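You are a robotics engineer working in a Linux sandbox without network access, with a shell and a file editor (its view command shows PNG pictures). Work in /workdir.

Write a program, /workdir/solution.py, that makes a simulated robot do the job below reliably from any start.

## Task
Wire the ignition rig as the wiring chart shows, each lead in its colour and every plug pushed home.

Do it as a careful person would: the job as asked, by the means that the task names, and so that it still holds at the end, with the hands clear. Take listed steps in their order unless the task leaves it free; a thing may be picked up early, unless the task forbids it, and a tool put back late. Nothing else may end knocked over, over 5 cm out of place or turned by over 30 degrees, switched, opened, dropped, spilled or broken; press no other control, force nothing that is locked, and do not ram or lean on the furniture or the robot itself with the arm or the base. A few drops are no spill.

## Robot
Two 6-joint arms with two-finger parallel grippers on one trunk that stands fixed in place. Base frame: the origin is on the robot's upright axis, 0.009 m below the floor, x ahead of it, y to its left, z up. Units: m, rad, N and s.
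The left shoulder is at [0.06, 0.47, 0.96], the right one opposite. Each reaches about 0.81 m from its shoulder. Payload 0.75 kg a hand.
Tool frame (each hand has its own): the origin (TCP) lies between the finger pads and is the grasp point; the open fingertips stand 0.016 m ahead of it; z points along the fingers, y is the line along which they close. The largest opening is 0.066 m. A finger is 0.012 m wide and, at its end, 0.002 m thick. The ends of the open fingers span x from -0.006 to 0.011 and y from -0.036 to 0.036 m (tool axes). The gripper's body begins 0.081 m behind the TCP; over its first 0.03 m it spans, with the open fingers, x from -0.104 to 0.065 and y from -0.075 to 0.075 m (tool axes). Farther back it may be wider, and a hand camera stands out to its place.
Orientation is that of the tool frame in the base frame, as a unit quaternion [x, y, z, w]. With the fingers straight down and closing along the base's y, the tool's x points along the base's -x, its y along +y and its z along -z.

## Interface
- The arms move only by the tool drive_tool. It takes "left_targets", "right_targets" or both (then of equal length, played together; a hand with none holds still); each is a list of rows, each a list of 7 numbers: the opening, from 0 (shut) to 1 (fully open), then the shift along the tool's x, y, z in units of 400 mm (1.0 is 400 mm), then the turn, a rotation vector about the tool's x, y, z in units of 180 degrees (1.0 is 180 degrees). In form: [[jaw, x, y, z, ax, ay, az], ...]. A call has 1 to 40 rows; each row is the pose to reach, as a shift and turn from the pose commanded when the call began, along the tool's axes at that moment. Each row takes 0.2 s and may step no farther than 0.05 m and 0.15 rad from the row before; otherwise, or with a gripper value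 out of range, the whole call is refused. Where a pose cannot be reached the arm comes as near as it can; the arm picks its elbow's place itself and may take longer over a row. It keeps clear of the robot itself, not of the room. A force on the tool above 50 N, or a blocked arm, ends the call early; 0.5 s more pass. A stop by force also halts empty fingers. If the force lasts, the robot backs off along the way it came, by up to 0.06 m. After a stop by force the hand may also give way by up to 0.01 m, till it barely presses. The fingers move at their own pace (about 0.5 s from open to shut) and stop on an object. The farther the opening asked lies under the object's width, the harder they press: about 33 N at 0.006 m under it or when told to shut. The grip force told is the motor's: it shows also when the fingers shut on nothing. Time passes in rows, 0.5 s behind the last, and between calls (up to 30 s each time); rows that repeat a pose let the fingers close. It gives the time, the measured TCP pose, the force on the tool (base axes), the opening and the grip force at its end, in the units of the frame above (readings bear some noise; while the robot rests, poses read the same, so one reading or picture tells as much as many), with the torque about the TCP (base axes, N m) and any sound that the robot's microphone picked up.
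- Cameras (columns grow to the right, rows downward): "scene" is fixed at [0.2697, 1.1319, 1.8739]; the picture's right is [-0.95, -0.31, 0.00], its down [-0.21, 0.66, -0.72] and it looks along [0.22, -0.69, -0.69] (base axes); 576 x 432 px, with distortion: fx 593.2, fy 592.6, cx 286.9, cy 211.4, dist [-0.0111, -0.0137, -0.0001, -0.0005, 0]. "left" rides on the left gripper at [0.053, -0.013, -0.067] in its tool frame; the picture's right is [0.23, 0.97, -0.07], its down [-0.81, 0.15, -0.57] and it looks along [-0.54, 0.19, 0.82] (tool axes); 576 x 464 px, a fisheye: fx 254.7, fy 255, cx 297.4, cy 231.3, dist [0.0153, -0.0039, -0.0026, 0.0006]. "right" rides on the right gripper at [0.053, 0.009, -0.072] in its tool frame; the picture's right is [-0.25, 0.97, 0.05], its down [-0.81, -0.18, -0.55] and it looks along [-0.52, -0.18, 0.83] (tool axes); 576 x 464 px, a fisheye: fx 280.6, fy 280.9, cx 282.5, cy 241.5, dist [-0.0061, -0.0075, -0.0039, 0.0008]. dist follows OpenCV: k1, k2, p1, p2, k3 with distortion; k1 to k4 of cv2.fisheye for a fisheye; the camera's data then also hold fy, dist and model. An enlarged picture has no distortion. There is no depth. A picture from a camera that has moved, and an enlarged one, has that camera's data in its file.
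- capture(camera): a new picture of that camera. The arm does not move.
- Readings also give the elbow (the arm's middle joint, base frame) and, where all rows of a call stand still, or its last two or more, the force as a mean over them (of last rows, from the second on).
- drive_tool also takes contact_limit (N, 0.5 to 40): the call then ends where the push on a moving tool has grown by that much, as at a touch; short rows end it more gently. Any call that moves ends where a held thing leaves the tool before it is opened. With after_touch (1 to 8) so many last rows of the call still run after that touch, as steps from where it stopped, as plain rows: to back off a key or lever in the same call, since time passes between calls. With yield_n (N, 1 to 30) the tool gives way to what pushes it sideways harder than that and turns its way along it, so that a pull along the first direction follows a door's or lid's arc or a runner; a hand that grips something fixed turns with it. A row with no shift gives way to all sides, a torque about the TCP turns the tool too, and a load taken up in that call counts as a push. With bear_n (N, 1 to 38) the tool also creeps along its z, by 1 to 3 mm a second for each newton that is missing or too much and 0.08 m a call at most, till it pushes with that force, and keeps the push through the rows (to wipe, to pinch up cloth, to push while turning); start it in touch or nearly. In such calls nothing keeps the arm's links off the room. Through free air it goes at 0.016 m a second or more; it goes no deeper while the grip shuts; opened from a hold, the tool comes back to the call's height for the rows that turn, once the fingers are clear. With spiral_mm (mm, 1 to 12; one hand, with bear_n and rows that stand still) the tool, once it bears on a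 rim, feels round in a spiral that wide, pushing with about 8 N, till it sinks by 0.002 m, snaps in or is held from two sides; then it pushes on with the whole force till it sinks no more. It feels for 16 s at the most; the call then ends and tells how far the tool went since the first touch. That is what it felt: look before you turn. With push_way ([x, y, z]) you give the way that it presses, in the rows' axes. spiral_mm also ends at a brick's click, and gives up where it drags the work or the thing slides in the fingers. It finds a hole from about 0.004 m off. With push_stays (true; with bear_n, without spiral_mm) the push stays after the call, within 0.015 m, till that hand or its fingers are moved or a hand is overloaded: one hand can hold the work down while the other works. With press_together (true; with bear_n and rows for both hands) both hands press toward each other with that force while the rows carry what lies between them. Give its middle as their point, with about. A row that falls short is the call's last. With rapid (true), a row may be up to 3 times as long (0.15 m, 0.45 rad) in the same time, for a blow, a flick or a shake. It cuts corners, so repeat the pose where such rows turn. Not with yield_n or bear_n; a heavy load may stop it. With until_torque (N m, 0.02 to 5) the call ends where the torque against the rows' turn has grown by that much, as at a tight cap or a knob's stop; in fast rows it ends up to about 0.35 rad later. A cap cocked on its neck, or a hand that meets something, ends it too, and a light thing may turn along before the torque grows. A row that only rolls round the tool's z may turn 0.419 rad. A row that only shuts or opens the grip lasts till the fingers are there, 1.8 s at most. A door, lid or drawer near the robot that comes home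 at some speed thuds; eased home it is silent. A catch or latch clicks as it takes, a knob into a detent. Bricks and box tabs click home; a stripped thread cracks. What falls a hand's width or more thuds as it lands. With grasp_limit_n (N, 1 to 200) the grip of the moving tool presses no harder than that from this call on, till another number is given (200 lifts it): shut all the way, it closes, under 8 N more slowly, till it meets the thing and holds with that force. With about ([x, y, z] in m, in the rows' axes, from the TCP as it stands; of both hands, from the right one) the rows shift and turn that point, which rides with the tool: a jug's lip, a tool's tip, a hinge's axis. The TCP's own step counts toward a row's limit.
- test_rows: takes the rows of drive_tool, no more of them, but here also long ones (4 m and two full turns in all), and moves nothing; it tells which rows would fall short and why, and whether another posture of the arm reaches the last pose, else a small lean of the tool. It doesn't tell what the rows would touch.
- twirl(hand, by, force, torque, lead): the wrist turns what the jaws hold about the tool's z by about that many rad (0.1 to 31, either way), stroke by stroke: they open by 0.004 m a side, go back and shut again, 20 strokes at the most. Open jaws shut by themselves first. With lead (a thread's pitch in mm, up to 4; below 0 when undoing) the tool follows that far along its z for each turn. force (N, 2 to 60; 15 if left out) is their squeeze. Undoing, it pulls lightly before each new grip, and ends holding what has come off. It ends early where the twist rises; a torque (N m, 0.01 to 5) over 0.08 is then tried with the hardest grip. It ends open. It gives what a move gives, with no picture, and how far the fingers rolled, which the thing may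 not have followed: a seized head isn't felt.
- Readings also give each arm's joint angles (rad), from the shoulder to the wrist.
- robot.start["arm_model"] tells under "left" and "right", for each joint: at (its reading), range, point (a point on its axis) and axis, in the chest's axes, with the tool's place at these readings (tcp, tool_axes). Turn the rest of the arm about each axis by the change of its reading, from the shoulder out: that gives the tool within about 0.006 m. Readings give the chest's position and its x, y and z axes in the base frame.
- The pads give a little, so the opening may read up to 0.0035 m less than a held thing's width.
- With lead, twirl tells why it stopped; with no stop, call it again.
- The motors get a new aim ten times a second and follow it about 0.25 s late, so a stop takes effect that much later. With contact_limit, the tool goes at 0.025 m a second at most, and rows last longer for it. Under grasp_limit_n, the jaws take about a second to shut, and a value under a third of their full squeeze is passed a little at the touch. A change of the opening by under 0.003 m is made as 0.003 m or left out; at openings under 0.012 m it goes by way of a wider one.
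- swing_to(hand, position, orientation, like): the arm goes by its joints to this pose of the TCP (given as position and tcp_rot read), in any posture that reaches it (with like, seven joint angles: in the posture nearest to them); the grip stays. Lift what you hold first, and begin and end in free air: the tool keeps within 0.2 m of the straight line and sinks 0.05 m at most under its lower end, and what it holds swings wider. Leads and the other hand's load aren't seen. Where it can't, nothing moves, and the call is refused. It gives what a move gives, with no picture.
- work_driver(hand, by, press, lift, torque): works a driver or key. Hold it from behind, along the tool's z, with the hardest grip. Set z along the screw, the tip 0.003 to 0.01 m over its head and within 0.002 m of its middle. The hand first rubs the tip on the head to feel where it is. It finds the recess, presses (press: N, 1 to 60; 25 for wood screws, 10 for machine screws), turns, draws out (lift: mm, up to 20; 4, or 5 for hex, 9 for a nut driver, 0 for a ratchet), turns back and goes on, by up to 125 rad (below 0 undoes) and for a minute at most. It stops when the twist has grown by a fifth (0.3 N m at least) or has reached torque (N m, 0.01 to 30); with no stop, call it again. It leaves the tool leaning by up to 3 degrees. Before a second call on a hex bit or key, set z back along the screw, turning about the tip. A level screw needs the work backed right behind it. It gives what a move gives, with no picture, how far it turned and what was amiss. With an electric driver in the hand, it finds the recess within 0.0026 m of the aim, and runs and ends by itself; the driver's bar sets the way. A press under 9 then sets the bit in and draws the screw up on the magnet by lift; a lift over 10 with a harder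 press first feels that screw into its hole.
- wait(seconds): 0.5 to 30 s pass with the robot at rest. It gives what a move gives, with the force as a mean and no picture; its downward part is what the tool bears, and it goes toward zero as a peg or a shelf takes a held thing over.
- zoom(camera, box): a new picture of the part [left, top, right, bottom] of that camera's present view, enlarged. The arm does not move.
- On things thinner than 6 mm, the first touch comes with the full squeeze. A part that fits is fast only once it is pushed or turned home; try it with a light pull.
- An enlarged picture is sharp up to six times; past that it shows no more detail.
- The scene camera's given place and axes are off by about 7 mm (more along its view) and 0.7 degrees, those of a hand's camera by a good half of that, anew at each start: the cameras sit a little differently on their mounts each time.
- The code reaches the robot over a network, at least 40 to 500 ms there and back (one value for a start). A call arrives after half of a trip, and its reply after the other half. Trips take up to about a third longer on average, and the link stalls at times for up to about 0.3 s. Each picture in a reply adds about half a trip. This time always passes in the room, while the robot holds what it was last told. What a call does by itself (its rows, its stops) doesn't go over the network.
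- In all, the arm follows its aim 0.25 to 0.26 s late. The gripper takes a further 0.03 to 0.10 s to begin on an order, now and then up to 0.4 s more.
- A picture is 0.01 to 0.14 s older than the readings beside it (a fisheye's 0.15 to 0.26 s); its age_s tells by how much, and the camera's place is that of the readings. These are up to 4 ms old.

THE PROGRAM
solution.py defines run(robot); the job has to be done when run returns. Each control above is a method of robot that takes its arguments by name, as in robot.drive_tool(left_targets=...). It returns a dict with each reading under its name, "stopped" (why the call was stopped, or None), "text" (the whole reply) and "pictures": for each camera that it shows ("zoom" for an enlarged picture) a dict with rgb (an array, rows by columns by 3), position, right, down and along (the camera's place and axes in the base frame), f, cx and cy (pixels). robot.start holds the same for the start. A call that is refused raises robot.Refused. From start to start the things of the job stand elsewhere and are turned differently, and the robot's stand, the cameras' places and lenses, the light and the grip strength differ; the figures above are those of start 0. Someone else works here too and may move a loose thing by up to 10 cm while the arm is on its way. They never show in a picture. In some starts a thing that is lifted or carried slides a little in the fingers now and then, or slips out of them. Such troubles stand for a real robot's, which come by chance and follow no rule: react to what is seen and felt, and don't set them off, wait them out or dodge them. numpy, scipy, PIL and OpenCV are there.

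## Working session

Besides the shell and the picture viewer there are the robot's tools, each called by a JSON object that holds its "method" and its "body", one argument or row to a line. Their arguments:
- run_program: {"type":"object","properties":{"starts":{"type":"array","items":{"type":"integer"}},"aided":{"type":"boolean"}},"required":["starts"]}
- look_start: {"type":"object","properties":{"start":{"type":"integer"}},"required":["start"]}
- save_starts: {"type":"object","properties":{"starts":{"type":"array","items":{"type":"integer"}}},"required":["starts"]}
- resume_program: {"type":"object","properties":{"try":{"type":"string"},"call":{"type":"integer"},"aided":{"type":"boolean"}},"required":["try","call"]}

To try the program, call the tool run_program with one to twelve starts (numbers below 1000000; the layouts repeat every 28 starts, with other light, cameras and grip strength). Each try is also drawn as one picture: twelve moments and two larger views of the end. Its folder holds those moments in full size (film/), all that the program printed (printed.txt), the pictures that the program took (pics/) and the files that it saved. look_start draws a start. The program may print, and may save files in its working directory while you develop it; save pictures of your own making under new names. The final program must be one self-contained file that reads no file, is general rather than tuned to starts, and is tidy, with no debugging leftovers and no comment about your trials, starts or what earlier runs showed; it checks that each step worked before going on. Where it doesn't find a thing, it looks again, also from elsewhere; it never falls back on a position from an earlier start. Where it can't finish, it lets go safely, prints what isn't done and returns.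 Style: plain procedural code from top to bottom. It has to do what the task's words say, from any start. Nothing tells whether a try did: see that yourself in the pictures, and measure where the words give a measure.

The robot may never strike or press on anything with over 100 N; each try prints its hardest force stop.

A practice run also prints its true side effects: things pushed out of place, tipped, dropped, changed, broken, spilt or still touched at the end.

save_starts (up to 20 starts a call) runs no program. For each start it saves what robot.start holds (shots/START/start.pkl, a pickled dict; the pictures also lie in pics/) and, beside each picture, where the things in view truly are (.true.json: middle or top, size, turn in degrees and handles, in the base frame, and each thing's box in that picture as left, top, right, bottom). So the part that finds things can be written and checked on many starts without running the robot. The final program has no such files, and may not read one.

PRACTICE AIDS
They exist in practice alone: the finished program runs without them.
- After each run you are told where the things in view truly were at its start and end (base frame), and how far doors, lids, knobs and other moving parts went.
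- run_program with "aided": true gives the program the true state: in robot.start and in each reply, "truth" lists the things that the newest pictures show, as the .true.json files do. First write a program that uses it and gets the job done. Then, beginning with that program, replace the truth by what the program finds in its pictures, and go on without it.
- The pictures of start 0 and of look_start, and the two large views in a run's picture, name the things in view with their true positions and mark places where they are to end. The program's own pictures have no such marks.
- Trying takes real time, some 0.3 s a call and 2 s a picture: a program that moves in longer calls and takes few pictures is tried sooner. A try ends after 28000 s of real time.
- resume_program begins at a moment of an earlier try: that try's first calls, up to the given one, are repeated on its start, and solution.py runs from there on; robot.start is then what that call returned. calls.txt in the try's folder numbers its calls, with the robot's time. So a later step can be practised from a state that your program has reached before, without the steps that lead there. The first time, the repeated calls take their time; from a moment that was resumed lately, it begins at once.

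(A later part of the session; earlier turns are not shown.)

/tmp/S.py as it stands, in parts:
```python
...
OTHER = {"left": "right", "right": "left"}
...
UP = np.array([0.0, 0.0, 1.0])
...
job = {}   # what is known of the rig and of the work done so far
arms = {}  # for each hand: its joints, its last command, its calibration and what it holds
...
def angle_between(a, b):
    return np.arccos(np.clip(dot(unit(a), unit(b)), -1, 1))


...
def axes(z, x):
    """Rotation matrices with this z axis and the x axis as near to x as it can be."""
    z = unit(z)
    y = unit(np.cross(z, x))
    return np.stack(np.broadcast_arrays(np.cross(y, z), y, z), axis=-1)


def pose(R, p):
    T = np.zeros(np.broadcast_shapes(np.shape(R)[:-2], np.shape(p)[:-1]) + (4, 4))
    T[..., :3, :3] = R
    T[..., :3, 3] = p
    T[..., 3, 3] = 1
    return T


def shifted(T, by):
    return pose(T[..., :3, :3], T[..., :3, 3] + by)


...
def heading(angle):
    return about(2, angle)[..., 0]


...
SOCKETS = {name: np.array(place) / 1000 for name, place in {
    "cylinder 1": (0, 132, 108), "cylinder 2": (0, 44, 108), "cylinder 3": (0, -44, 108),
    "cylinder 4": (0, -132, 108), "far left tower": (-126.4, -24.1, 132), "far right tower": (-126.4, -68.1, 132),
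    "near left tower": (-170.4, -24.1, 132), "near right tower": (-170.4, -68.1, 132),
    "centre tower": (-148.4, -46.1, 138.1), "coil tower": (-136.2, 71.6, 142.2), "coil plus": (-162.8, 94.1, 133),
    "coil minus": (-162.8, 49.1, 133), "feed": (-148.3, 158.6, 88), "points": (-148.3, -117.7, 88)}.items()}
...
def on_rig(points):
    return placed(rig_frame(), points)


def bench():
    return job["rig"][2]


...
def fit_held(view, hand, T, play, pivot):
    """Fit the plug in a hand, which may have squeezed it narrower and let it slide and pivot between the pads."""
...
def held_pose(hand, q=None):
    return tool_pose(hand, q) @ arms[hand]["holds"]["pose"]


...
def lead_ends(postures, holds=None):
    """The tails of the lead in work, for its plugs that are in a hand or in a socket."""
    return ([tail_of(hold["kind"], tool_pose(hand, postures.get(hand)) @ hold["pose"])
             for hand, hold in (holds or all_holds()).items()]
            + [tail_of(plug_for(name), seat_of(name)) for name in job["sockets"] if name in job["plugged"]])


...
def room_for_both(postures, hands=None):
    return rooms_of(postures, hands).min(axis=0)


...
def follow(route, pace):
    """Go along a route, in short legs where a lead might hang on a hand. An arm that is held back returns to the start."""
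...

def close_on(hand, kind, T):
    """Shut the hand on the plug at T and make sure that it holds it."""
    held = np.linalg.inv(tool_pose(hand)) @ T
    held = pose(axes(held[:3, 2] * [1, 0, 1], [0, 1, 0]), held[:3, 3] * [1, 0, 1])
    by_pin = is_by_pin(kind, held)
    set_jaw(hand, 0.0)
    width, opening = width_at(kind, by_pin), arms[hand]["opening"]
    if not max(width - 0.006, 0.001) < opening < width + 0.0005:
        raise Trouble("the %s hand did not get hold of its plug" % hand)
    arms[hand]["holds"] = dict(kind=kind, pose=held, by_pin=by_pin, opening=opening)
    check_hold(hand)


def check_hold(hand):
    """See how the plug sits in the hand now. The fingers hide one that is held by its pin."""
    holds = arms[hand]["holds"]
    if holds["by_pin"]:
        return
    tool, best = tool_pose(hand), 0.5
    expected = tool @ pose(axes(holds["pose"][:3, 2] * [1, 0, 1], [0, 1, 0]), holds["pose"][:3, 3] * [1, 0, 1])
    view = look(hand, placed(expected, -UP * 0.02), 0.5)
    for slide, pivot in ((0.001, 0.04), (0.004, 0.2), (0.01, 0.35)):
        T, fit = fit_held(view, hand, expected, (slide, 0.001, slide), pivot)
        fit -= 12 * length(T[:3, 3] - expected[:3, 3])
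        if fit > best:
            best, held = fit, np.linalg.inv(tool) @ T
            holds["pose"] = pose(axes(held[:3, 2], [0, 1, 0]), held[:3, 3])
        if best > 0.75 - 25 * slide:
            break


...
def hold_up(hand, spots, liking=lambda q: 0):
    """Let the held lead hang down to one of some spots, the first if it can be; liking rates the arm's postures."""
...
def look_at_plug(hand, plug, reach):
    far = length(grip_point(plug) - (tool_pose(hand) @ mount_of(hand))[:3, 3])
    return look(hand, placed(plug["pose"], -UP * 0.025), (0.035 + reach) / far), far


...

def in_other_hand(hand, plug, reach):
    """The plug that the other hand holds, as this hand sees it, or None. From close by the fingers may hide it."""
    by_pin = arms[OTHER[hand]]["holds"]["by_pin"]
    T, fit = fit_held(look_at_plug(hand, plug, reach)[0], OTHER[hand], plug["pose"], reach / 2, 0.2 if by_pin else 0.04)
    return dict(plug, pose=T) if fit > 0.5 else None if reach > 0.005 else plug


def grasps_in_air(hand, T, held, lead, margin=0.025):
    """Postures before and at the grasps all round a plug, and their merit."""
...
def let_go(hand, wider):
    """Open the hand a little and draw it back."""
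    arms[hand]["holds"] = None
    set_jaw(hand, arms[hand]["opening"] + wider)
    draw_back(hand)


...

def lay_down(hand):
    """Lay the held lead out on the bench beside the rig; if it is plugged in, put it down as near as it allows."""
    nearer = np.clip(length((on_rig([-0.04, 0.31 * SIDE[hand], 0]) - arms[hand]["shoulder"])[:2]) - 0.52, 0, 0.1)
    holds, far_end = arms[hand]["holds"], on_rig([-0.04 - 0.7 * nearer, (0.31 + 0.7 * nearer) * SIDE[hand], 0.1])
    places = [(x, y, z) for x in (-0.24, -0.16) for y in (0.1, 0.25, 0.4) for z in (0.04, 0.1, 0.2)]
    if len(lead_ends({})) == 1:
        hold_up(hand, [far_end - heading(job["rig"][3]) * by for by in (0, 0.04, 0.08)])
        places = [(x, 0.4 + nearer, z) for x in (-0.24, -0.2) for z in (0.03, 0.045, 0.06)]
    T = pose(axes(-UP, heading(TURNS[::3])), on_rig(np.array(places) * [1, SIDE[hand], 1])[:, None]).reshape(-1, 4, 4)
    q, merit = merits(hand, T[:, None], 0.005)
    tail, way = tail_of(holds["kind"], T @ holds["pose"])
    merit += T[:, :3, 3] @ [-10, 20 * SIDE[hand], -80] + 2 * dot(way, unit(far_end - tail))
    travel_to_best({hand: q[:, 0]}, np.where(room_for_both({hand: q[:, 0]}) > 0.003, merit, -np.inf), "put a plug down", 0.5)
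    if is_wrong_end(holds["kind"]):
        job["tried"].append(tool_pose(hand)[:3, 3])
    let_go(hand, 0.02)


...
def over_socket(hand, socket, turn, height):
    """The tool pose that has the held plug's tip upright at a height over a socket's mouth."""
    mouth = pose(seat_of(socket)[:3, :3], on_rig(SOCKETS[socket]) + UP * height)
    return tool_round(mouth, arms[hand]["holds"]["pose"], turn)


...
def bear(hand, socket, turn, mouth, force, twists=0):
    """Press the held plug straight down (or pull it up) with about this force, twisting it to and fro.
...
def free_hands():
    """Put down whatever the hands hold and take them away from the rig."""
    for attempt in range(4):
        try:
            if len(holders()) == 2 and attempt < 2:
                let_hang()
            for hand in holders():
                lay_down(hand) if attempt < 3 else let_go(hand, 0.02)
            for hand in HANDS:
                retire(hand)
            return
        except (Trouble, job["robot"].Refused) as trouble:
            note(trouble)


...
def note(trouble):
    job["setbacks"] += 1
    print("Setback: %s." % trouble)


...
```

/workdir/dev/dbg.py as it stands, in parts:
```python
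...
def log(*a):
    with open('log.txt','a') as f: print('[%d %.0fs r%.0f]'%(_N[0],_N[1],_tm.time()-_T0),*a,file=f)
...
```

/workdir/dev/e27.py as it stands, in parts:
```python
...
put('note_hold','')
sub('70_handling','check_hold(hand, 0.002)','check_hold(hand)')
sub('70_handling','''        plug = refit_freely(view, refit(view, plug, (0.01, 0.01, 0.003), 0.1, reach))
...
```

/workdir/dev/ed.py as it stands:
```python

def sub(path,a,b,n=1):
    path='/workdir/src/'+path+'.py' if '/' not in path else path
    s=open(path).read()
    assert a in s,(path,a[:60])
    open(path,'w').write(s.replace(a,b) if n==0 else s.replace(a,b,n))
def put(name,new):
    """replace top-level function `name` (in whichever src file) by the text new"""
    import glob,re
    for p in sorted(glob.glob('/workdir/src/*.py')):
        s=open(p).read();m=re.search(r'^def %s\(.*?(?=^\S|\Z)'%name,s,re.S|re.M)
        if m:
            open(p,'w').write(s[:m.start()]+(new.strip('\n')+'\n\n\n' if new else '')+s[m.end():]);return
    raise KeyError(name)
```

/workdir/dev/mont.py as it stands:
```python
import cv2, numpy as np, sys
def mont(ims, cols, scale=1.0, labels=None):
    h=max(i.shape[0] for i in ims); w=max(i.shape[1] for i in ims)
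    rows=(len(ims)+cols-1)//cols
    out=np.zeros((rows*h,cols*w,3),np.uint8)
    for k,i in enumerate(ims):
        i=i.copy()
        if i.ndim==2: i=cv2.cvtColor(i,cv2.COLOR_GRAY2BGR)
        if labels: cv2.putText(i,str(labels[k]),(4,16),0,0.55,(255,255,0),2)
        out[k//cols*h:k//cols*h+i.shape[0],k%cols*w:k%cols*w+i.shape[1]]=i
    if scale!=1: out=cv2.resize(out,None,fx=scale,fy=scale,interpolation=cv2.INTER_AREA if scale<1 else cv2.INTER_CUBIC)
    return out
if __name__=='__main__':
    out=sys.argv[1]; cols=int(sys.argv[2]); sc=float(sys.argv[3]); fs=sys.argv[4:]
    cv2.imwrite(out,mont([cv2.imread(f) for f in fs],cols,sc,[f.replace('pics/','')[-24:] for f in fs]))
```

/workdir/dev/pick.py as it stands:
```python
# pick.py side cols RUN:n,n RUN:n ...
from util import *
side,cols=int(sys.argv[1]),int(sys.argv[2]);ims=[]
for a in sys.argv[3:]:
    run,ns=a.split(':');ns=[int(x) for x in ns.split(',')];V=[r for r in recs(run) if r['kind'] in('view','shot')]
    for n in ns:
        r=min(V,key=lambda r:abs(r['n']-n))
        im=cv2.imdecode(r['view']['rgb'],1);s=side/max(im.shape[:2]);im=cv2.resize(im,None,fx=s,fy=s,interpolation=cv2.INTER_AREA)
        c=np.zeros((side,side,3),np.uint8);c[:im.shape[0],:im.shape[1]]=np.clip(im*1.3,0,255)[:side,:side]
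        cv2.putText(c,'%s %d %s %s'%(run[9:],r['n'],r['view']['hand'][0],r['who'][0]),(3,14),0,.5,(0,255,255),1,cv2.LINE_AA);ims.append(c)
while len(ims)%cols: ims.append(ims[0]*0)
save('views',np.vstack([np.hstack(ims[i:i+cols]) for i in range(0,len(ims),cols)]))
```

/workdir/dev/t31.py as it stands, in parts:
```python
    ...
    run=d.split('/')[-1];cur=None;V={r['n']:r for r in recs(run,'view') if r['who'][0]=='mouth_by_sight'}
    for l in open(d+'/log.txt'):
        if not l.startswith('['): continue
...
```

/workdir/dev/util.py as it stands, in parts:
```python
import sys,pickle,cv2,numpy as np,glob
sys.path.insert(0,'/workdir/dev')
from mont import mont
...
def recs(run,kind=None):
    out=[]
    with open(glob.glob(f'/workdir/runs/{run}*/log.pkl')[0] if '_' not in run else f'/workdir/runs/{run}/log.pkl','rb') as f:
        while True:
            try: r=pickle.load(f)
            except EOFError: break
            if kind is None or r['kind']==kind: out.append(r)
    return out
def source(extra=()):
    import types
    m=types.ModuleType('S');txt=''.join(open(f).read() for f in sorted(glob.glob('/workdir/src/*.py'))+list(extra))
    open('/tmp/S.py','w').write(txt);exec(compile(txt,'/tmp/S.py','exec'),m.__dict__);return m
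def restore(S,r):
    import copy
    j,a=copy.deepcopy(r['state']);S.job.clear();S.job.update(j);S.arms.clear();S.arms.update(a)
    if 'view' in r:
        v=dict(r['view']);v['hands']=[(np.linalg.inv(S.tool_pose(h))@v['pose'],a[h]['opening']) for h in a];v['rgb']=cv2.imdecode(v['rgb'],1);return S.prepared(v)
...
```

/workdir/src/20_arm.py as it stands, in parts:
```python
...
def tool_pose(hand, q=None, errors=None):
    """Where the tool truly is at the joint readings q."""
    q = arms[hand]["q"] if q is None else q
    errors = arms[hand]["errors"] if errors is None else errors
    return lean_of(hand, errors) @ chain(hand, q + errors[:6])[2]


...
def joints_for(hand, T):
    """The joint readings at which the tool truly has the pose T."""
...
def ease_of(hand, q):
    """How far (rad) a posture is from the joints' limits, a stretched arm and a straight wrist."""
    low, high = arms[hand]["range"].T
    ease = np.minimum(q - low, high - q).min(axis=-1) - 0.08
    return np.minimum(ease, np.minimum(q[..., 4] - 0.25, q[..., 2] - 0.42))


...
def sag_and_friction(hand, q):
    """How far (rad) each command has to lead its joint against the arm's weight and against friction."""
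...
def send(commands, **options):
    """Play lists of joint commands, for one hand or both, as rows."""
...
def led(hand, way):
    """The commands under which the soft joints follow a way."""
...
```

```bash
cd /workdir/dev; grep -n "draw_back\|lay_down" ../src/*.py | cut -c1-130; cat > /tmp/e2.py <<'EOF'
import sys;sys.path.insert(0,'/workdir/dev')
from ed import *
put('draw_back','''def go_while_free(hand, by):
    """Shift the tool by this much, or as far as there is room."""
    q = joints_for(hand, shifted(tool_pose(hand), np.linspace(0, 1, 15)[:, None] * by))
    room = room_for_both({hand: q})
    free = np.cumprod((ease_of(hand, q) > -0.05) & (room > min(room[0], 0.005) - 0.003)).sum()
    if free > 1:
        try:
            follow([{hand: q[free - 1]}], 0.4)
        except Caught as trouble:
            note(trouble)


def draw_back(hand):
    go_while_free(hand, -0.07 * tool_pose(hand)[:3, 2])
''')
sub('70_handling','def lay_down(hand):','def lay_down(hand, stretched=True):')
sub('70_handling','''    if len(lead_ends({})) == 1:
        hold_up(hand, [far_end - heading(job["rig"][3]) * by for by in (0, 0.04, 0.08)])
        places''','''    if stretched and len(lead_ends({})) == 1:
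        hold_up(hand, [far_end + UP * z - heading(job["rig"][3]) * by for by in (0, 0.04, 0.08) for z in (0, 0.08)],
                lambda q: -14 * tool_pose(hand, q)[:, 2, 3])
        places''')
sub('90_main','''                lay_down(hand) if attempt < 3 else let_go(hand, 0.02)
''','''                if attempt < 3:
                    lay_down(hand, attempt < 2)
                else:
                    go_while_free(hand, UP * (bench() + 0.03 - tool_pose(hand)[2, 3]))
                    let_go(hand, 0.02)
''')
EOF
python /tmp/e2.py; cat > t39.py <<'EOF'
# wrong-end picks and lay-downs in the logs
from util import *
for d in sorted(glob.glob('/workdir/runs/02[2-9]_start*')):
    L=open(d+'/log.txt').read().split('\n')
    for i,l in enumerate(L):
        if 'MARK lay_down' in l and 'hold ' in L[i-1] and 'TROUBLE' not in L[i+2]:
            nxt=[x for x in L[i:i+12] if 'seen' in x or 'pick_up' in x][:2]
            print(d[-12:],l.split(']')[0].split()[0],' '.join(L[i-1].split('phi')[1].split()[:2]),'|',' '.join(x.split(']',1)[1].replace("'",'').replace('  ',' ')[:70] for x in nxt))
EOF
python t39.py
```

```text
../src/70_handling.py:347:    draw_back(hand)
../src/70_handling.py:350:def draw_back(hand):
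../src/70_handling.py:367:def lay_down(hand):
../src/90_main.py:67:        lay_down(holders()[0])
../src/90_main.py:94:                lay_down(hand) if attempt < 3 else let_go(hand, 0.02)
s/023_start2 [1183 102.9 short | 
s/023_start8 [1225 45.4 long | 
s/023_start8 [1504 43.6 long | 
s/023_start9 [657 66.5 short |   seen [(yellow, bullet, 0.9), (yellow, bullet, 0.87)]  MARK pick_up left
s/023_start9 [1092 103.5 long | 
s/023_start9 [1356 89.9 long | 
024_start114 [94 65.4 short |   seen [(red, long, 0.97), (red, short, 0.92), (red, long, 0.89)]  MARK pick_up left
024_start114 [211 77.3 short |   seen [(red, long, 0.97)]  MARK pick_up left
024_start114 [1503 103.1 long |   seen [(green, bullet, 0.97)]   seen [(green, bullet, 1.0), (green, bullet, 0.96)]
024_start115 [503 77.1 short |   seen [(red, long, 0.96)]  MARK pick_up right
024_start116 [273 93.3 short |   seen [(red, long, 0.99), (yellow, bullet, 0.95)]  MARK pick_up left
024_start119 [583 -88.6 short |   seen [(red, long, 0.96), (green, bullet, 0.83), (red, long, 0.76)]  MARK pick_up right
024_start119 [666 103.5 long |   seen [(green, bullet, 0.98), (green, bullet, 0.83)]   seen []
024_start119 [844 -89.9 long |   seen []   seen [(green, bullet, 0.94), (green, bullet, 0.82)]
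024_start119 [1248 65.6 bullet |   seen [(red, long, 0.92), (yellow, bullet, 0.91), (red, short, 0.9)]  MARK pick_up left
024_start119 [1383 68.1 bullet |   seen [(red, short, 0.87), (yellow, bullet, 0.83), (red, long, 0.76)]  MARK pick_up left
024_start121 [414 66.5 short |   seen [(red, long, 0.99)]  MARK pick_up right
024_start134 [250 50.3 short |   seen [(red, long, 0.96), (red, short, 0.8)]  MARK pick_up left
024_start138 [64 60.2 short |   seen [(red, short, 0.93), (red, short, 0.87), (red, long, 0.82), (re  MARK pick_up left
024_start138 [425 45.9 short |   seen [(red, long, 0.86), (red, short, 0.81)]  MARK pick_up left
025_start142 [254 89.9 short |   seen [(red, long, 0.98)]  MARK pick_up left
025_start143 [377 77.0 short |   seen [(red, long, 0.88)]  MARK pick_up right
025_start149 [475 71.4 short |   seen []   seen [(red, short, 1.0), (red, long, 0.97), (green, bullet, 0.86)]
025_start162 [495 54.3 short |   seen [(yellow, bullet, 0.98)]   seen [(yellow, bullet, 0.84)]
025_start166 [64 59.8 short |   seen [(red, long, 0.99), (yellow, bullet, 0.99), (red, short, 0.98),  MARK pick_up left
025_start166 [338 -66.1 short |   seen [(red, long, 0.98), (red, short, 0.87)]  MARK pick_up left
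```

```bash
cd /workdir/dev; cat > lg.sh <<'EOF'
#!/bin/bash
# lg.sh RUN a b
awk -v a=$2 -v b=$3 '{n=substr($1,2)+0; if(n>=a&&n<=b) print}' /workdir/runs/$1/log.txt | sed -E "s/ [0-9]+s r[0-9]+\]//; s/^\[//; s/'//g; s/ +/ /g; s/proud.shallow/ps/" | cut -c1-${W:-110}
EOF
chmod +x lg.sh; ./lg.sh 025_start144 458 512 | grep -v "steer [1-6]\.";echo; ./lg.sh 025_start147 312 356 | grep -v "steer [1-6]\."
```

```text
458 hold left 0.77 33.8 -0.3 37.1 phi 42.3 long open 22.3 bite 15.2 ps 17.6 -0.9
459 bear 11 -> 0.5 0.2 -23.3 F -3.8 0.1 13.5 tilt 0.3 0.6
460 hold left 0.74 33.6 -0.7 37.1 phi 42.2 long open 22.3 bite 15.2 ps 17.5 -0.8
461 bear 11 -> 0.8 -0.1 -25.0 F -5.4 -0.5 15.1 tilt 0.4 0.3
462 hold left 0.69 33.4 -1.1 37.0 phi 42.0 long open 22.3 bite 15.2 ps 17.3 -0.9
463 bear 11 -> 0.5 -0.3 -25.5 F -2.6 -1.7 15.9 tilt 0.6 0.0
464 hold left 0.68 33.3 -1.3 37.0 phi 41.9 long open 22.3 bite 15.2 ps 17.2 -0.9
465 bear 13 -> 0.3 0.2 -25.6 F -5.4 1.8 18.6 tilt 0.5 0.3
466 hold left 0.67 33.2 -1.5 37.0 phi 41.7 long open 22.3 bite 15.3 ps 17.1 -0.9
467 bear 15 -> 0.1 0.3 -26.0 F -7.6 1.3 20.6 tilt 0.5 0.4
468 hold left 0.68 32.9 -1.7 37.1 phi 41.4 long open 22.3 bite 15.3 ps 17.0 -1.0
469 bear 17 -> 0.1 0.1 -26.2 F -6.5 0.3 22.8 tilt 0.5 0.2
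470 hold left 0.64 32.8 -1.9 37.0 phi 41.2 long open 22.3 bite 15.3 ps 16.9 -1.0
471 bear 19 -> -0.0 0.0 -26.4 F -8.4 2.3 24.7 tilt 0.3 0.3
472 hold left 0.64 32.6 -2.0 36.9 phi 41.0 long open 22.3 bite 15.4 ps 16.7 -1.1
473 bear 21 -> -0.1 -0.2 -26.2 F -0.8 -0.1 27.0 tilt 0.3 -0.0
474 hold left 0.63 32.6 -2.0 36.9 phi 41.1 long open 22.3 bite 15.4 ps 16.7 -1.1
475 bear 25 -> 0.4 -0.3 -26.5 F 4.2 -1.1 31.0 tilt 0.4 -0.2
476 hold left 0.64 32.6 -2.0 36.9 phi 41.1 long open 22.3 bite 15.4 ps 16.7 -1.1
477 bear 29 -> -0.1 0.3 -26.9 F -9.0 1.9 32.4 tilt 0.3 0.1
478 hold left 0.25 32.6 -2.0 36.9 phi 41.1 long open 22.3 bite 15.4 ps 16.7 -1.1
479 bear 33 -> 0.2 0.1 -27.3 F -8.4 2.9 37.1 tilt 0.4 0.2
480 hold left 0.63 32.4 -2.0 37.0 phi 40.6 long open 22.3 bite 15.4 ps 16.6 -1.2
482 bear 0 -> -0.7 0.4 2.1 F -10.2 4.7 3.9 tilt 0.2 0.0
483 TROUBLE the plug does not go home in the cylinder 2 [next_step, plug_in, seat]
483 MARK recover 
488 hold left 0.65 32.2 -2.0 37.1 phi 40.3 long open 22.3 bite 15.4 ps 16.6 -1.2
488 MARK draw_out left cylinder 2
489 bear -4 -> -0.6 0.7 -21.4 F -3.9 -2.0 -10.0 tilt 0.2 0.2
490 bear -7 -> -1.0 0.8 -19.8 F -5.4 -1.5 -14.6 tilt -0.0 0.3
491 bear -9 -> -1.0 0.7 -17.8 F -6.9 -1.6 -16.4 tilt -0.2 0.2
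492 bear -11 -> -0.7 0.4 -14.1 F -9.0 1.2 -17.6 tilt -0.0 0.0
493 bear -11 -> -0.9 0.5 -9.2 F -9.5 -0.4 -16.3 tilt 0.1 0.2
494 bear -13 -> -1.1 0.2 -6.7 F -7.1 -1.5 -21.3 tilt 0.1 0.3
495 bear -13 -> 12.7 -5.0 33.1 F -8.0 2.1 0.3 tilt 3.6 -2.0
496 steer 20.0 -> 1.7 2.2 17.4 F -9.2 4.5 0.6
497 twist -17
497 MARK plug_in left cylinder 2
498 steer 8.0 -> 1.9 0.0 10.8 F -9.0 3.1 3.9
499 hold left 0.88 35.9 -1.5 35.9 phi 43.2 long open 21.1 bite 16.9 ps 18.2 -2.5
500 mouth -1.1 -0.1 0.4 7 True
506 steer -3.0 -> 0.5 -1.0 -2.2 F 2.4 0.5 3.8
506 MARK push_home left cylinder 2
507 bear 7 -> -0.5 1.5 -9.1 F 3.6 -2.4 5.2 tilt -0.1 0.4
508 hold left 0.60 35.8 -1.5 36.0 phi 42.9 long open 20.9 bite 17.0 ps 18.2 -2.6
509 bear 9 -> -0.3 0.9 -18.7 F 1.9 -3.5 5.5 tilt -0.0 0.3
510 hold left 0.62 35.5 -1.4 36.2 phi 42.5 long open 20.9 bite 17.0 ps 18.1 -2.6
511 bear 11 -> -0.0 -0.1 -25.5 F 1.1 -2.4 8.4 tilt -0.2 0.2
512 hold left 0.70 35.3 -1.2 36.3 phi 42.1 long open 20.9 bite 17.0 ps 18.1 -2.7

312 hold left 0.86 28.9 0.3 17.0 phi 63.5 short open 14.3 bite 14.6 ps 16.3 -0.1
313 bear 11 -> 0.7 -0.9 -13.3 F -2.4 0.3 13.4 tilt 0.4 -0.1
314 hold left 0.91 28.8 -0.1 16.5 phi 62.9 short open 14.0 bite 15.4 ps 16.0 -0.9
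315 bear 13 -> 0.2 -0.1 -13.3 F -3.5 1.1 15.9 tilt 0.5 -0.2
316 hold left 0.92 28.7 -0.2 16.4 phi 62.2 short open 14.0 bite 15.8 ps 15.8 -1.2
317 bear 15 -> 0.0 0.2 -13.4 F 1.0 -1.4 17.3 tilt 0.3 0.0
318 hold left 0.93 28.5 -0.2 16.3 phi 61.8 short open 14.0 bite 16.1 ps 15.6 -1.5
319 bear 17 -> -0.1 0.1 -13.4 F -1.9 -0.5 17.6 tilt 0.4 -0.2
320 hold left 0.98 28.3 -0.3 16.0 phi 62.0 short open 14.0 bite 16.1 ps 15.3 -1.6
321 bear 19 -> -0.3 -0.3 -14.3 F -4.4 1.9 21.2 tilt 0.2 -0.0
322 hold left 0.98 27.6 0.0 15.2 phi 62.1 short open 14.0 bite 16.4 ps 14.3 -1.8
323 bear 21 -> 0.3 -0.1 -13.5 F -3.5 3.2 24.6 tilt 0.3 -0.1
324 hold left 0.99 27.5 -0.1 15.2 phi 62.2 short open 14.0 bite 16.3 ps 14.3 -1.8
325 bear 25 -> 0.3 0.1 -13.5 F -0.7 0.2 28.4 tilt 0.7 -0.1
326 hold left 0.98 27.5 -0.2 15.1 phi 62.4 short open 14.0 bite 16.4 ps 14.2 -1.8
327 bear 29 -> 0.0 0.1 -13.4 F 0.2 0.4 32.3 tilt 0.5 -0.1
328 hold left 0.96 27.4 -0.3 15.1 phi 62.5 short open 14.0 bite 16.2 ps 14.1 -1.7
329 bear 33 -> 0.2 0.1 -13.4 F 4.0 -0.2 36.6 tilt 0.5 0.0
330 hold left 0.92 27.5 -0.4 15.0 phi 62.4 short open 14.0 bite 16.4 ps 14.1 -1.9
332 bear 0 -> -0.4 -0.6 -0.4 F 2.4 -0.2 -0.8 tilt -0.0 -0.0
333 TROUBLE the plug does not go home in the coil tower [next_step, plug_in, seat]
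333 MARK recover 
338 hold left 0.91 27.4 -0.3 15.0 phi 62.4 short open 14.0 bite 16.3 ps 14.1 -1.8
338 MARK draw_out left coil tower
339 TEXT [heard: pop]
339 bear -4 -> 1.3 -2.9 11.4 F -8.2 6.4 0.9 tilt 1.5 -1.4
340 steer 20.0 -> 0.3 1.7 19.8 F -1.4 0.9 -6.2
341 twist 90
341 MARK plug_in left coil tower
342 steer 8.0 -> 1.0 -0.3 8.7 F -8.9 7.0 3.2
343 hold left 0.97 27.6 -0.4 14.6 phi 63.2 short open 14.0 bite 16.4 ps 14.1 -1.9
344 mouth -0.4 -0.6 0.7 11 True
347 steer -3.0 -> -0.2 0.0 -3.3 F -1.6 3.7 4.1
347 MARK push_home left coil tower
348 bear 7 -> -0.0 0.3 -8.2 F 0.7 -1.5 8.4 tilt -0.1 0.1
349 hold left 0.98 27.4 -0.4 15.0 phi 62.5 short open 14.0 bite 16.3 ps 14.1 -1.8
350 TEXT [heard: snap]
350 bear 9 -> 0.0 -0.1 -13.9 F -1.0 -1.0 8.3 tilt 0.0 0.0
352 bear 0 -> 0.0 -0.1 -0.1 F -3.5 0.3 -3.1 tilt 0.2 0.1
```

```bash
cd /workdir/dev; sed -n '/^def mouth_by_sight/,/^def push_home/p' ../src/80_plugging.py; W=90 ./lg.sh 025_start151 768 812 | grep -v "steer [1-3]\.[02-7] " | head -40
```

```text
def mouth_by_sight(hand, socket, otherwise):
    """Where a socket's mouth is by the hand's own readings, as its camera sees the rig now."""
    mouth = on_rig(SOCKETS[socket])
    view = look(hand, mouth, 0.7)
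    assumed = view["pose"]
    marks = locate(view)
    return placed(assumed @ np.linalg.inv(view["pose"]), mouth) if socket in marks or len(marks) > 2 else otherwise


def steer(hand, socket, turn, mouth, height, pace=0.3):
    move_to(hand, shifted(over_socket(hand, socket, turn, height), mouth - on_rig(SOCKETS[socket])), pace=pace)
    return held_pose(hand)[:3, 3] - mouth


def bear(hand, socket, turn, mouth, force, twists=0):
    """Press the held plug straight down (or pull it up) with about this force, twisting it to and fro.

    Gives where its tip then is from the mouth.
    """
    arm = arms[hand]
    tip = held_pose(hand)[:3, 3]
    turns = turn + 0.1 * np.sin(np.arange(8 * twists + 1) * np.pi / 4)
    T = shifted(over_socket(hand, socket, turns, tip[2] - mouth[2]), mouth - on_rig(SOCKETS[socket]))
    q, way = joints_for(hand, T[0]), joints_for(hand, shifted(T, -UP * 0.002 * np.sign(force)))
    load = np.concatenate([-UP, np.cross(tip - tool_pose(hand)[:3, 3], -UP)]) * force
    arm["going"] = np.clip((way[0] - q) / 0.0008, -1, 1)
    sag, friction = sag_and_friction(hand, q)
    way += sag + arm["trim"][0] + friction * arm["going"] + joint_effects(hand, q).T @ load / STIFFNESS
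    send({hand: [arm["command"] + (way[0] - arm["command"]) * share for share in (0.35, 0.7)] + [*way, way[-1]]})
    return held_pose(hand)[:3, 3] - mouth


def find_hole(hand, socket, turn):
    """Set the pin's tip into the socket's mouth; gives where the mouth is by the hand's readings."""
    seen = on_rig(SOCKETS[socket])
    sight = (over_socket(hand, socket, turn, 0) @ mount_of(hand))[:3, 3] - seen
    for farther in (0, 0, 0.002, -0.002, 0.004, -0.004):  # the camera tells the distance least well
        steer(hand, socket, turn, seen, np.clip(0.028 - sight[2], 0.008, 0.025))
        check_hold(hand)
        seen = mouth_by_sight(hand, socket, seen)
        mouth = seen - unit(sight * [1, 1, 0]) * farther * (1 + job["setbacks"] % 2 / 2)
        for height in (0.006, 0.0035, 0.003, 0.0025, 0.002, 0.0017, 0.0014, 0.0012, 0.001):
            if length(steer(hand, socket, turn, mouth, height)[:2]) < 0.0007 and height < 0.004:
                break
        tip = steer(hand, socket, turn, mouth, -0.003)
        if tip[2] > -0.0018:
            tip = bear(hand, socket, turn, mouth, 1.5)
        if tip[2] < -0.0018 and length(tip[:2]) < 0.003:
            return mouth + tip * [1, 1, 0]
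    steer(hand, socket, turn, seen, 0.02)
    raise Trouble("the hole of the %s was not found" % socket)


def grip_anew(hand, socket, turn, mouth):
    """Take a fresh hold of a plug that stands in its socket."""
    holds = arms[hand]["holds"]
    height = bear(hand, socket, turn, mouth, 0)[2]
    set_jaw(hand, arms[hand]["opening"] + 0.009)
    holds["pose"] = plug_in_hand(holds["kind"], np.arccos(holds["pose"][2, 2]))
    for _ in range(2):
        steer(hand, socket, turn, mouth, height)
    close_on(hand, holds["kind"], held_pose(hand))


def push_home(hand, socket, turn, mouth):
768 steer 16.0 -> -0.8 -0.4 15.1 F 6.7 1.4 -5.7
769 hold right 0.94 30.3 0.4 15.6 phi 65.6 bullet open 13.3 bite 15.3 ps 18.3 -0.9
770 mouth -2.1 2.7 0.2 1 True
771 steer 6.0 -> -0.1 -0.3 5.8 F -5.7 -2.2 4.8
773 steer -3.0 -> 0.5 0.4 -1.3 F -5.6 -3.8 6.9
774 bear 1.5 -> 0.4 0.2 -1.4 F -2.8 -2.1 6.6 tilt 0.1 0.2
775 steer 16.0 -> -0.5 -0.9 14.4 F 4.4 0.3 -6.3
776 hold right 0.93 30.2 0.4 15.6 phi 65.5 bullet open 13.3 bite 15.3 ps 18.2 -0.9
777 mouth -2.1 2.7 0.2 1 True
778 steer 6.0 -> 0.6 0.3 5.9 F -5.3 -2.6 4.3
784 steer -3.0 -> 0.5 1.0 -0.2 F -0.6 -2.8 7.1
785 bear 1.5 -> 0.6 1.2 -0.2 F -4.4 -1.7 7.5 tilt 0.4 0.4
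786 steer 16.0 -> 0.2 -0.8 16.0 F 6.7 1.3 -4.8
787 hold right 0.93 30.2 0.4 15.6 phi 65.6 bullet open 13.3 bite 15.3 ps 18.2 -0.9
788 mouth -2.2 2.7 0.2 1 True
789 steer 6.0 -> 0.0 0.3 6.1 F -1.9 -0.1 4.6
792 steer -3.0 -> 1.2 0.5 -0.7 F -3.2 -0.4 6.1
793 bear 1.5 -> 1.1 1.1 -1.2 F -0.5 -0.4 5.2 tilt 0.4 0.3
794 steer 16.0 -> 0.3 -0.4 15.3 F 6.8 1.4 -5.7
795 hold right 0.94 30.3 0.4 15.5 phi 65.7 bullet open 13.3 bite 15.4 ps 18.2 -0.9
796 mouth -2.1 2.9 0.4 1 True
797 steer 6.0 -> -0.2 0.5 4.5 F -5.4 -2.6 3.5
799 steer -3.0 -> 1.1 0.4 -0.1 F -0.8 -1.4 7.4
800 bear 1.5 -> 1.2 0.6 -0.1 F -2.9 -2.5 8.1 tilt 0.2 0.4
801 steer 16.0 -> 0.5 -0.6 15.4 F 6.4 1.9 -6.5
802 hold right 0.93 30.2 0.3 15.6 phi 65.6 bullet open 13.3 bite 15.3 ps 18.2 -0.9
803 mouth -2.2 2.9 0.3 1 True
804 steer 6.0 -> -1.3 0.3 6.1 F 1.3 0.4 3.9
806 steer -3.0 -> -0.2 0.8 -0.2 F -7.4 -1.7 7.4
807 bear 1.5 -> 0.9 1.2 -0.2 F -5.6 -1.4 7.8 tilt 0.3 0.4
808 steer 20.0 -> 0.6 -0.8 19.4 F 2.9 0.2 -6.0
809 TROUBLE the hole of the points was not found [next_step, plug_in, find_hole]
809 MARK recover 
```

```bash
cd /workdir/dev; W=80 ./lg.sh 025_start151 755 892 | grep -E "mouth|steer -3|MARK|TROUBLE" | awk '/mouth/{m=$0;next}{print m" | "$0;m=""}' | sed 's/ F .*//' ; W=80 ./lg.sh 025_start151 876 892 | grep bear; echo; for a in "025_start149 700 765" "025_start147 640 715"; do W=80 ./lg.sh $a | grep -E "mouth|steer -3|MARK|TROUBLE|bear [79]" | awk '/mouth/{m=$0;next}{print m" | "$0;m=""}' | sed 's/ F .*//'; done; python pick.py 400 3 025_start151:770,877 025_start149:720
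```

```text
 | 759 MARK plug_in right points
762 mouth -2.2 2.9 0.3 1 True | 766 steer -3.0 -> -0.1 0.4 -1.0
770 mouth -2.1 2.7 0.2 1 True | 773 steer -3.0 -> 0.5 0.4 -1.3
777 mouth -2.1 2.7 0.2 1 True | 784 steer -3.0 -> 0.5 1.0 -0.2
788 mouth -2.2 2.7 0.2 1 True | 792 steer -3.0 -> 1.2 0.5 -0.7
796 mouth -2.1 2.9 0.4 1 True | 799 steer -3.0 -> 1.1 0.4 -0.1
803 mouth -2.2 2.9 0.3 1 True | 806 steer -3.0 -> -0.2 0.8 -0.2
 | 809 TROUBLE the hole of the points was not found [next_step, plug_in, find_hole]
 | 809 MARK recover 
 | 815 MARK plug_in right points
818 mouth -2.1 2.5 0.0 1 True | 822 steer -3.0 -> 0.5 0.3 -1.6
826 mouth -2.2 2.7 0.2 1 True | 829 steer -3.0 -> 1.1 0.9 -0.5
833 mouth -2.1 2.8 0.4 1 True | 837 steer -3.0 -> 0.2 0.4 -0.0
841 mouth -2.2 2.8 0.2 1 True | 845 steer -3.0 -> -0.4 0.1 -0.0
849 mouth -2.0 2.7 0.3 1 True | 852 steer -3.0 -> 0.8 0.9 0.0
856 mouth -2.2 2.8 0.3 1 True | 864 steer -3.0 -> 1.2 0.0 -0.2
 | 867 TROUBLE the hole of the points was not found [next_step, plug_in, find_hole]
 | 867 MARK recover 
 | 873 MARK plug_in right points
876 mouth -2.1 2.8 0.4 1 True | 879 steer -3.0 -> -0.1 -0.2 -2.8
 | 879 MARK push_home right points
 | 891 MARK wire yellow
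 | 891 MARK find_plug 
880 bear 7 -> -0.0 -0.3 -5.9 F -0.1 -1.8 9.6 tilt 0.0 -0.3
882 bear 9 -> 0.3 -0.1 -8.1 F -1.2 -2.9 12.4 tilt 0.0 0.1
884 bear 11 -> -0.2 -0.1 -12.1 F 2.7 -1.4 12.5 tilt 0.2 0.1
886 bear 0 -> 0.0 0.0 -0.2 F 2.7 -1.8 0.2 tilt -0.0 -0.0

703 mouth -0.5 -1.1 -0.5 7 True | 707 steer -3.0 -> 0.2 0.5 -0.9
711 mouth -1.0 -1.5 -1.4 7 True | 714 steer -3.0 -> 0.5 0.6 0.7
718 mouth -1.2 -1.4 -0.3 3 True | 725 steer -3.0 -> -0.6 1.3 -0.5
729 mouth -1.3 -1.6 -0.3 5 True | 732 steer -3.0 -> 1.1 -0.1 -0.6
736 mouth -0.8 -1.6 -0.3 3 True | 740 steer -3.0 -> 0.2 1.0 -0.6
 | 743 TROUBLE the hole of the coil plus was not found [next_step, plug_in, find_ho
 | 743 MARK recover 
 | 746 MARK bring_both right coil plus
 | 747 MARK plug_in right coil plus
750 mouth -0.8 -1.9 -0.4 7 True | 753 steer -3.0 -> -0.7 -0.2 -2.0
 | 753 MARK push_home right coil plus
 | 754 bear 7 -> 0.5 0.5 -5.6
 | 756 bear 9 -> 0.6 0.4 -6.4
 | 644 steer -3.0 -> 0.6 0.6 -1.4
648 mouth 0.2 0.4 -0.7 5 True | 653 steer -3.0 -> 1.5 -0.5 -0.4
657 mouth 0.1 0.1 -0.7 4 True | 660 steer -3.0 -> 0.5 -0.7 -0.3
664 mouth -0.4 0.2 -0.8 5 True | 668 steer -3.0 -> 0.3 -0.8 -1.0
672 mouth -0.7 0.1 -0.3 3 True | 675 steer -3.0 -> 1.0 0.8 -0.8
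679 mouth 0.1 0.3 -0.5 5 True | 689 steer -3.0 -> -0.2 1.3 -0.5
 | 692 TROUBLE the hole of the near right tower was not found [next_step, plug_in, 
 | 692 MARK recover 
 | 694 MARK bring_both right near right tower
 | 695 MARK plug_in right near right tower
698 mouth 0.1 0.2 -0.8 5 True | 701 steer -3.0 -> 0.1 0.7 -1.9
 | 701 MARK push_home right near right tower
 | 702 bear 7 -> -0.4 0.0 -2.5
 | 704 bear 9 -> -1.1 -0.4 -8.5
 | 712 MARK hand_over right
```

View /workdir/v/views.png

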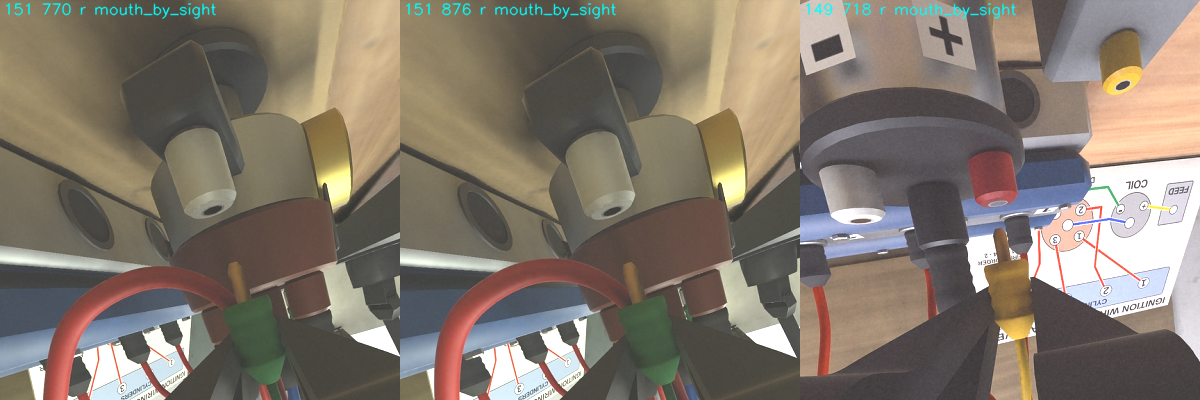

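```bash
cd /workdir/dev; cat > t40.py <<'EOF'
# tries at holes: depth after the first touch, and after bearing
import glob,sys,re,collections
n=collections.Counter();rows=[]
for d in sorted(sum([glob.glob('/workdir/runs/%s_start*'%a) for a in sys.argv[1:]],[])):
    cur=None
    for l in open(d+'/log.txt'):
        if 'MARK plug_in' in l: cur=[d[-3:],l.split('plug_in ')[1].strip()];k=0
        elif cur and 'steer -3' in l: cur.append(l.split('->')[1].split()[2]);k+=1
        elif cur and ' bear ' in l: cur[-1]+='>'+l.split('->')[1].split()[2]
        elif cur and ('MARK' in l or 'TROUBLE' in l):
            n[k]+=1
            if k>1 or '>' in cur[-1]: print(*cur,'' if 'push_home' in l else 'FAIL')
            cur=None
print(sorted(n.items()))
EOF
python t40.py 025
```

```text
142 right centre tower -1.8>-3.1 
142 left coil tower -1.8>-4.1 
143 right far right tower -0.9>-3.3 
143 left cylinder 2 0.2>-2.4 
144 left cylinder 3 -1.0>-3.8 
144 left cylinder 2 -1.6>-3.4 
144 left coil plus -1.8>-3.0 
144 left coil minus -0.8>-2.5 
144 right points -1.0>-1.0 -1.1>-1.2 -0.3>-0.5 -1.8 
145 right cylinder 3 -1.2>-3.1 
147 right near right tower -1.4>-1.5 -0.4>-0.4 -0.3>-0.4 -1.0>-1.7 -0.8>-0.8 -0.5>-0.5 FAIL
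147 right cylinder 4 -0.8>-3.0 
147 left coil minus -0.9>-1.2 -0.5>-2.5 
149 right cylinder 3 -1.5>-2.8 
149 right coil plus -0.6>-0.6 -0.9>-1.0 0.7>0.7 -0.5>-0.5 -0.6>-0.6 -0.6>-0.5 FAIL
149 left coil minus -1.2>-1.4 -1.5>-1.9 
149 right points -0.9>-1.5 -0.8>-1.0 -0.4>-0.5 -0.6>-1.9 
151 right far left tower -1.5>-2.0 
151 right cylinder 3 -1.7>-3.2 
151 left coil minus -1.4>-2.9 
151 right points -1.0>-1.4 -1.3>-1.4 -0.2>-0.2 -0.7>-1.2 -0.1>-0.1 -0.2>-0.2 FAIL
151 right points -1.6>-1.6 -0.5>-0.7 -0.0>0.0 -0.0>-0.4 0.0>-0.1 -0.2>-0.1 FAIL
152 left cylinder 2 -0.9>-4.7 
152 left cylinder 1 1.6>-3.2 
152 right coil plus -1.7>-2.7 
152 left coil minus -0.3>-1.1 -1.4>-1.8 -0.9>-0.8 -1.1>-1.9 
152 right points -0.5>-0.5 -1.9 
154 right cylinder 4 -1.3>-3.4 
154 left feed -1.5>-2.9 
154 left coil minus -1.2>-2.6 
156 right near left tower -1.6>-2.2 
156 right far left tower -1.4>-2.7 
156 right far right tower -1.8>-3.4 
156 right points -1.6>-2.0 
162 right far right tower -1.5>-2.7 
162 left cylinder 3 -1.4>-3.5 
162 right cylinder 4 -1.0>-2.4 
162 left feed -1.4>-2.2 
166 right cylinder 1 -0.6>-1.7 -2.1 
166 right cylinder 2 -1.3>-3.0 
166 right points -0.9>-1.5 -2.9 
166 left feed -1.6>-2.7 
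[(1, 160), (2, 5), (4, 3), (6, 4)]
```

```bash
cd /workdir/dev; cat > /tmp/e3.py <<'EOF'
import sys;sys.path.insert(0,'/workdir/dev')
from ed import *
sub('80_plugging','''def find_hole(''','''def circle_on(hand, socket, turn, mouth):
    """Lead the pin's tip round in small circles, so that it slips off the rim into the hole."""
    t = np.linspace(0, 1, 25)[1:]
    circles = heading(4 * np.pi * t) * 0.0018 * np.sin(np.pi * t)[:, None] ** 0.5
    T = shifted(over_socket(hand, socket, turn, -0.0045), mouth - on_rig(SOCKETS[socket]) + circles)
    send({hand: led(hand, joints_for(hand, T))})


def find_hole(''')
sub('80_plugging','''            tip = bear(hand, socket, turn, mouth, 1.5)
''','''            tip = bear(hand, socket, turn, mouth, 1.5)
        if tip[2] > -0.0018:
            circle_on(hand, socket, turn, mouth)
            tip = bear(hand, socket, turn, mouth, 2)
''')
EOF
python /tmp/e3.py; W=120 ./lg.sh 025_start142 325 343; echo; W=120 ./lg.sh 025_start142 652 690 | grep -v steer; echo;  W=130 ./lg.sh 025_start156 333 342; echo; ./lg.sh 025_start156 440 456; python pick.py 300 5 025_start142:332,336,338,342,661
```

```text
341 rest None
342 TROUBLE the left hand does not see the plug that it is to take [next_step, take_hanging, take]
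342 MARK recover 

656 hold left 12.8 0.0 4.3 phi 104.5 long open 9.2 bite 10.9 ps -17.7 2.9
660 other [0.45] None
661 TROUBLE the right hand does not see the plug that it is to take [next_step, hand_over, take]
661 MARK recover 
666 hold left 12.8 0.0 4.3 phi 104.5 long open 9.2 bite 10.9 ps -17.7 2.9
666 MARK hand_over right
668 hold left 12.8 0.0 4.3 phi 104.5 long open 9.2 bite 10.9 ps -17.7 2.9
673 other [0.83] 0.3 -8.8 -2.2 438.2 75.2 -0.8
674 TROUBLE a pose is out of the right arms reach [next_step, hand_over, take, move_to]
674 MARK recover 
679 hold left 12.8 0.0 4.3 phi 104.5 long open 9.0 bite 10.9 ps -17.7 2.9
679 MARK hand_over right
681 hold left 12.8 0.0 4.3 phi 104.5 long open 9.0 bite 10.9 ps -17.7 2.9
686 other [0.90] -0.8 -8.6 -2.4 425.7 64.9 -1.3

336 hold right 0.90 31.0 1.3 17.0 phi 64.5 short open 13.4 bite 15.0 ps 18.0 -0.5
340 rest [0.2026 0.021 0.8431] [-0.05 0.4 -0.91]
340 hangs off blue -7.5 30.8 -26.4 tail (array([ 0.2492, -0.1181, 1.0807]), array([-0.3652, 0.892 , -0.2664]))
341 TROUBLE there is no room to take the hanging plug [next_step, take_hanging, best_of]
341 MARK recover 

441 hold right 0.89 32.7 0.2 39.0 phi 48.1 long open 18.5 bite 8.7 ps 19.9 5.9
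442 MARK hold_up right
444 hold right 0.91 32.4 0.1 39.3 phi 47.6 long open 18.5 bite 8.7 ps 20.0 5.9
444 MARK hand_over left
446 TROUBLE no clear way was found for the arms [next_step, hand_over, travel, follow]
446 MARK recover 
451 hold right 0.91 32.5 0.1 39.2 phi 47.7 long open 18.5 bite 8.7 ps 20.0 5.9
451 MARK hand_over left
455 hold right 0.74 32.5 -0.1 39.2 phi 47.6 long open 18.5 bite 8.8 ps 19.9 5.8
```

View /workdir/v/views.png

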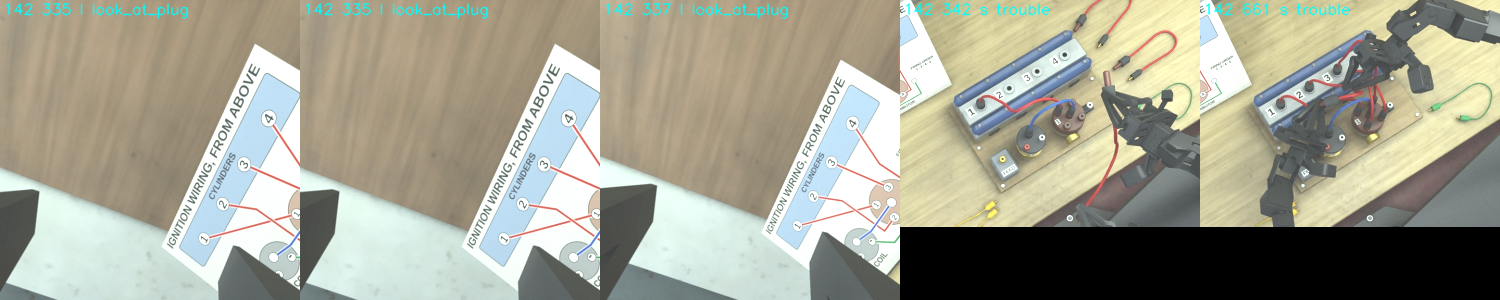

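```bash
cd /workdir/dev; cat > /tmp/e4.py <<'EOF'
import sys;sys.path.insert(0,'/workdir/dev')
from ed import *
sub('70_handling','''def close_on(''','''def between_pads(held):
    """A plug's pose in the tool frame, brought into the plane in which the shut pads keep it."""
    return pose(axes(held[:3, 2] * [1, 0, 1], [0, 1, 0]), held[:3, 3] * [1, 0, 1])


def close_on(''')
sub('70_handling','''    held = np.linalg.inv(tool_pose(hand)) @ T
    held = pose(axes(held[:3, 2] * [1, 0, 1], [0, 1, 0]), held[:3, 3] * [1, 0, 1])
''','''    held = between_pads(np.linalg.inv(tool_pose(hand)) @ T)
''')
sub('70_handling','''    expected = tool @ pose(axes(holds["pose"][:3, 2] * [1, 0, 1], [0, 1, 0]), holds["pose"][:3, 3] * [1, 0, 1])
''','''    expected = tool @ between_pads(holds["pose"])
''')
put('in_other_hand','''def in_other_hand(hand, plug, reach):
    """The plug that the other hand holds, as this hand sees it, or None. From close by the fingers may hide it."""
    holder, holds = OTHER[hand], arms[OTHER[hand]]["holds"]
    T, fit = fit_held(look_at_plug(hand, plug, reach)[0], holder, plug["pose"], reach / 2, 0.2 if holds["by_pin"] else 0.04)
    if fit > 0.7 and angle_between(T[:3, 2], held_pose(holder)[:3, 2]) > 0.15:
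        holds["pose"] = between_pads(np.linalg.inv(tool_pose(holder)) @ T)
    return dict(plug, pose=T) if fit > 0.5 else None if reach > 0.005 else plug
''')
EOF
python /tmp/e4.py; cat > t41.py <<'EOF'
# t41.py RUN a b hand: position, offset from the commanded pose less sag, force
from util import *
S=source();run,a,b,h=sys.argv[1],int(sys.argv[2]),int(sys.argv[3]),sys.argv[4]
for r in recs(run):
    if r['kind']=='mark' and r['n']<=a: restore(S,r)
    if r['kind']=='send' and h in r['arms'] and a<=r['n']<=b:
        x=r['arms'][h];sag,fr=S.sag_and_friction(h,x['q']);goal=x['command']-sag-x['trim'][0]-(fr+x['trim'][1])*x['going']
        print(r['n'],((S.tool_pose(h,x['q'])[:3,3]-S.job['rig'][:3])*1000).round(),'off',((S.tool_pose(h,x['q'])-S.tool_pose(h,goal))[:3,3]*1000).round(),'dq',((x['q']-goal)*1000).round(),'F',x['force'].round())
EOF
python t41.py 025_start166 437 461 right; python pick.py 380 4 025_start166:436,442,443,450
```

```text
437 [  4.  40. 126.] off [0. 0. 0.] dq [-0. -1.  4.  4. -4.  0.] F [6. 2. 2.]
438 [  4.  40. 126.] off [-0.  1.  1.] dq [-0. -1.  4. 10. -2.  0.] F [6. 2. 2.]
439 [ -1.  11. 154.] off [ 2. -1.  2.] dq [-2. -1.  0.  7. -8. -3.] F [16.  7. -3.]
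440 [ -9.  -7. 174.] off [0. 3. 0.] dq [ 4.  4. -7.  3. -2.  3.] F [15.  6. -2.]
441 [ -4. -24. 172.] off [-10.  19.  -1.] dq [32.  2.  1.  5.  4.  5.] F [-15.   2.   1.]
445 [ -7.  -6. 174.] off [ 1.  1. -0.] dq [  0.   7. -13.  -3.   5.   4.] F [17.  4. -2.]
446 [-33. -36. 164.] off [ 2. -2.  2.] dq [ -3.  -7.   6.  -0. -10.  -3.] F [14.  5. -2.]
447 [-61. -54. 156.] off [0. 6. 5.] dq [11. -7. -2.  6. -9.  7.] F [14.  7. -2.]
448 [-76. -63. 154.] off [ 0. 12.  9.] dq [ 20.  -6. -14.  17.   1.   2.] F [17. 11.  0.]
452 [ -8. -10. 168.] off [-0. -3. -5.] dq [-7.  8.  2.  5.  9. -7.] F [-14.  -5.   0.]
453 [ -2. -24. 204.] off [ 2. -4. -2.] dq [-7.  4. -4. -3.  6.  6.] F [ 1.  0. -4.]
454 [  1. -32. 243.] off [-0. -2. -2.] dq [-3. -1.  9.  3. -2. -1.] F [ 2.  1. -5.]
455 [  5. -38. 268.] off [ 1. -1. -0.] dq [-3.  1. -1.  1. -1.  1.] F [ 1.  0. -4.]
456 [-27. -60. 276.] off [-0. -1. -1.] dq [-2.  0.  3.  4.  1. -4.] F [14.  3.  1.]
457 [-57. -82. 286.] off [-0. -0.  1.] dq [ 0.  1. -4. -2.  4. -2.] F [15.  4.  1.]
458 [ -87. -106.  294.] off [ 0. -1. -0.] dq [-2. -2.  4. -1. -3. -2.] F [13.  3.  2.]
459 [-116. -128.  303.] off [ 1. -0. -0.] dq [ 1.  1. -1. -5. -4.  3.] F [12.  3.  2.]
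460 [-293. -263.  353.] off [ 1. -1. -1.] dq [-4.  3. -0.  1. -1. -7.] F [7. 1. 2.]
461 [-167.   -2.  365.] off [-2.  1. -1.] dq [ 4.  7. -9. -1. 12.  2.] F [-10.  -9.  -7.]
```

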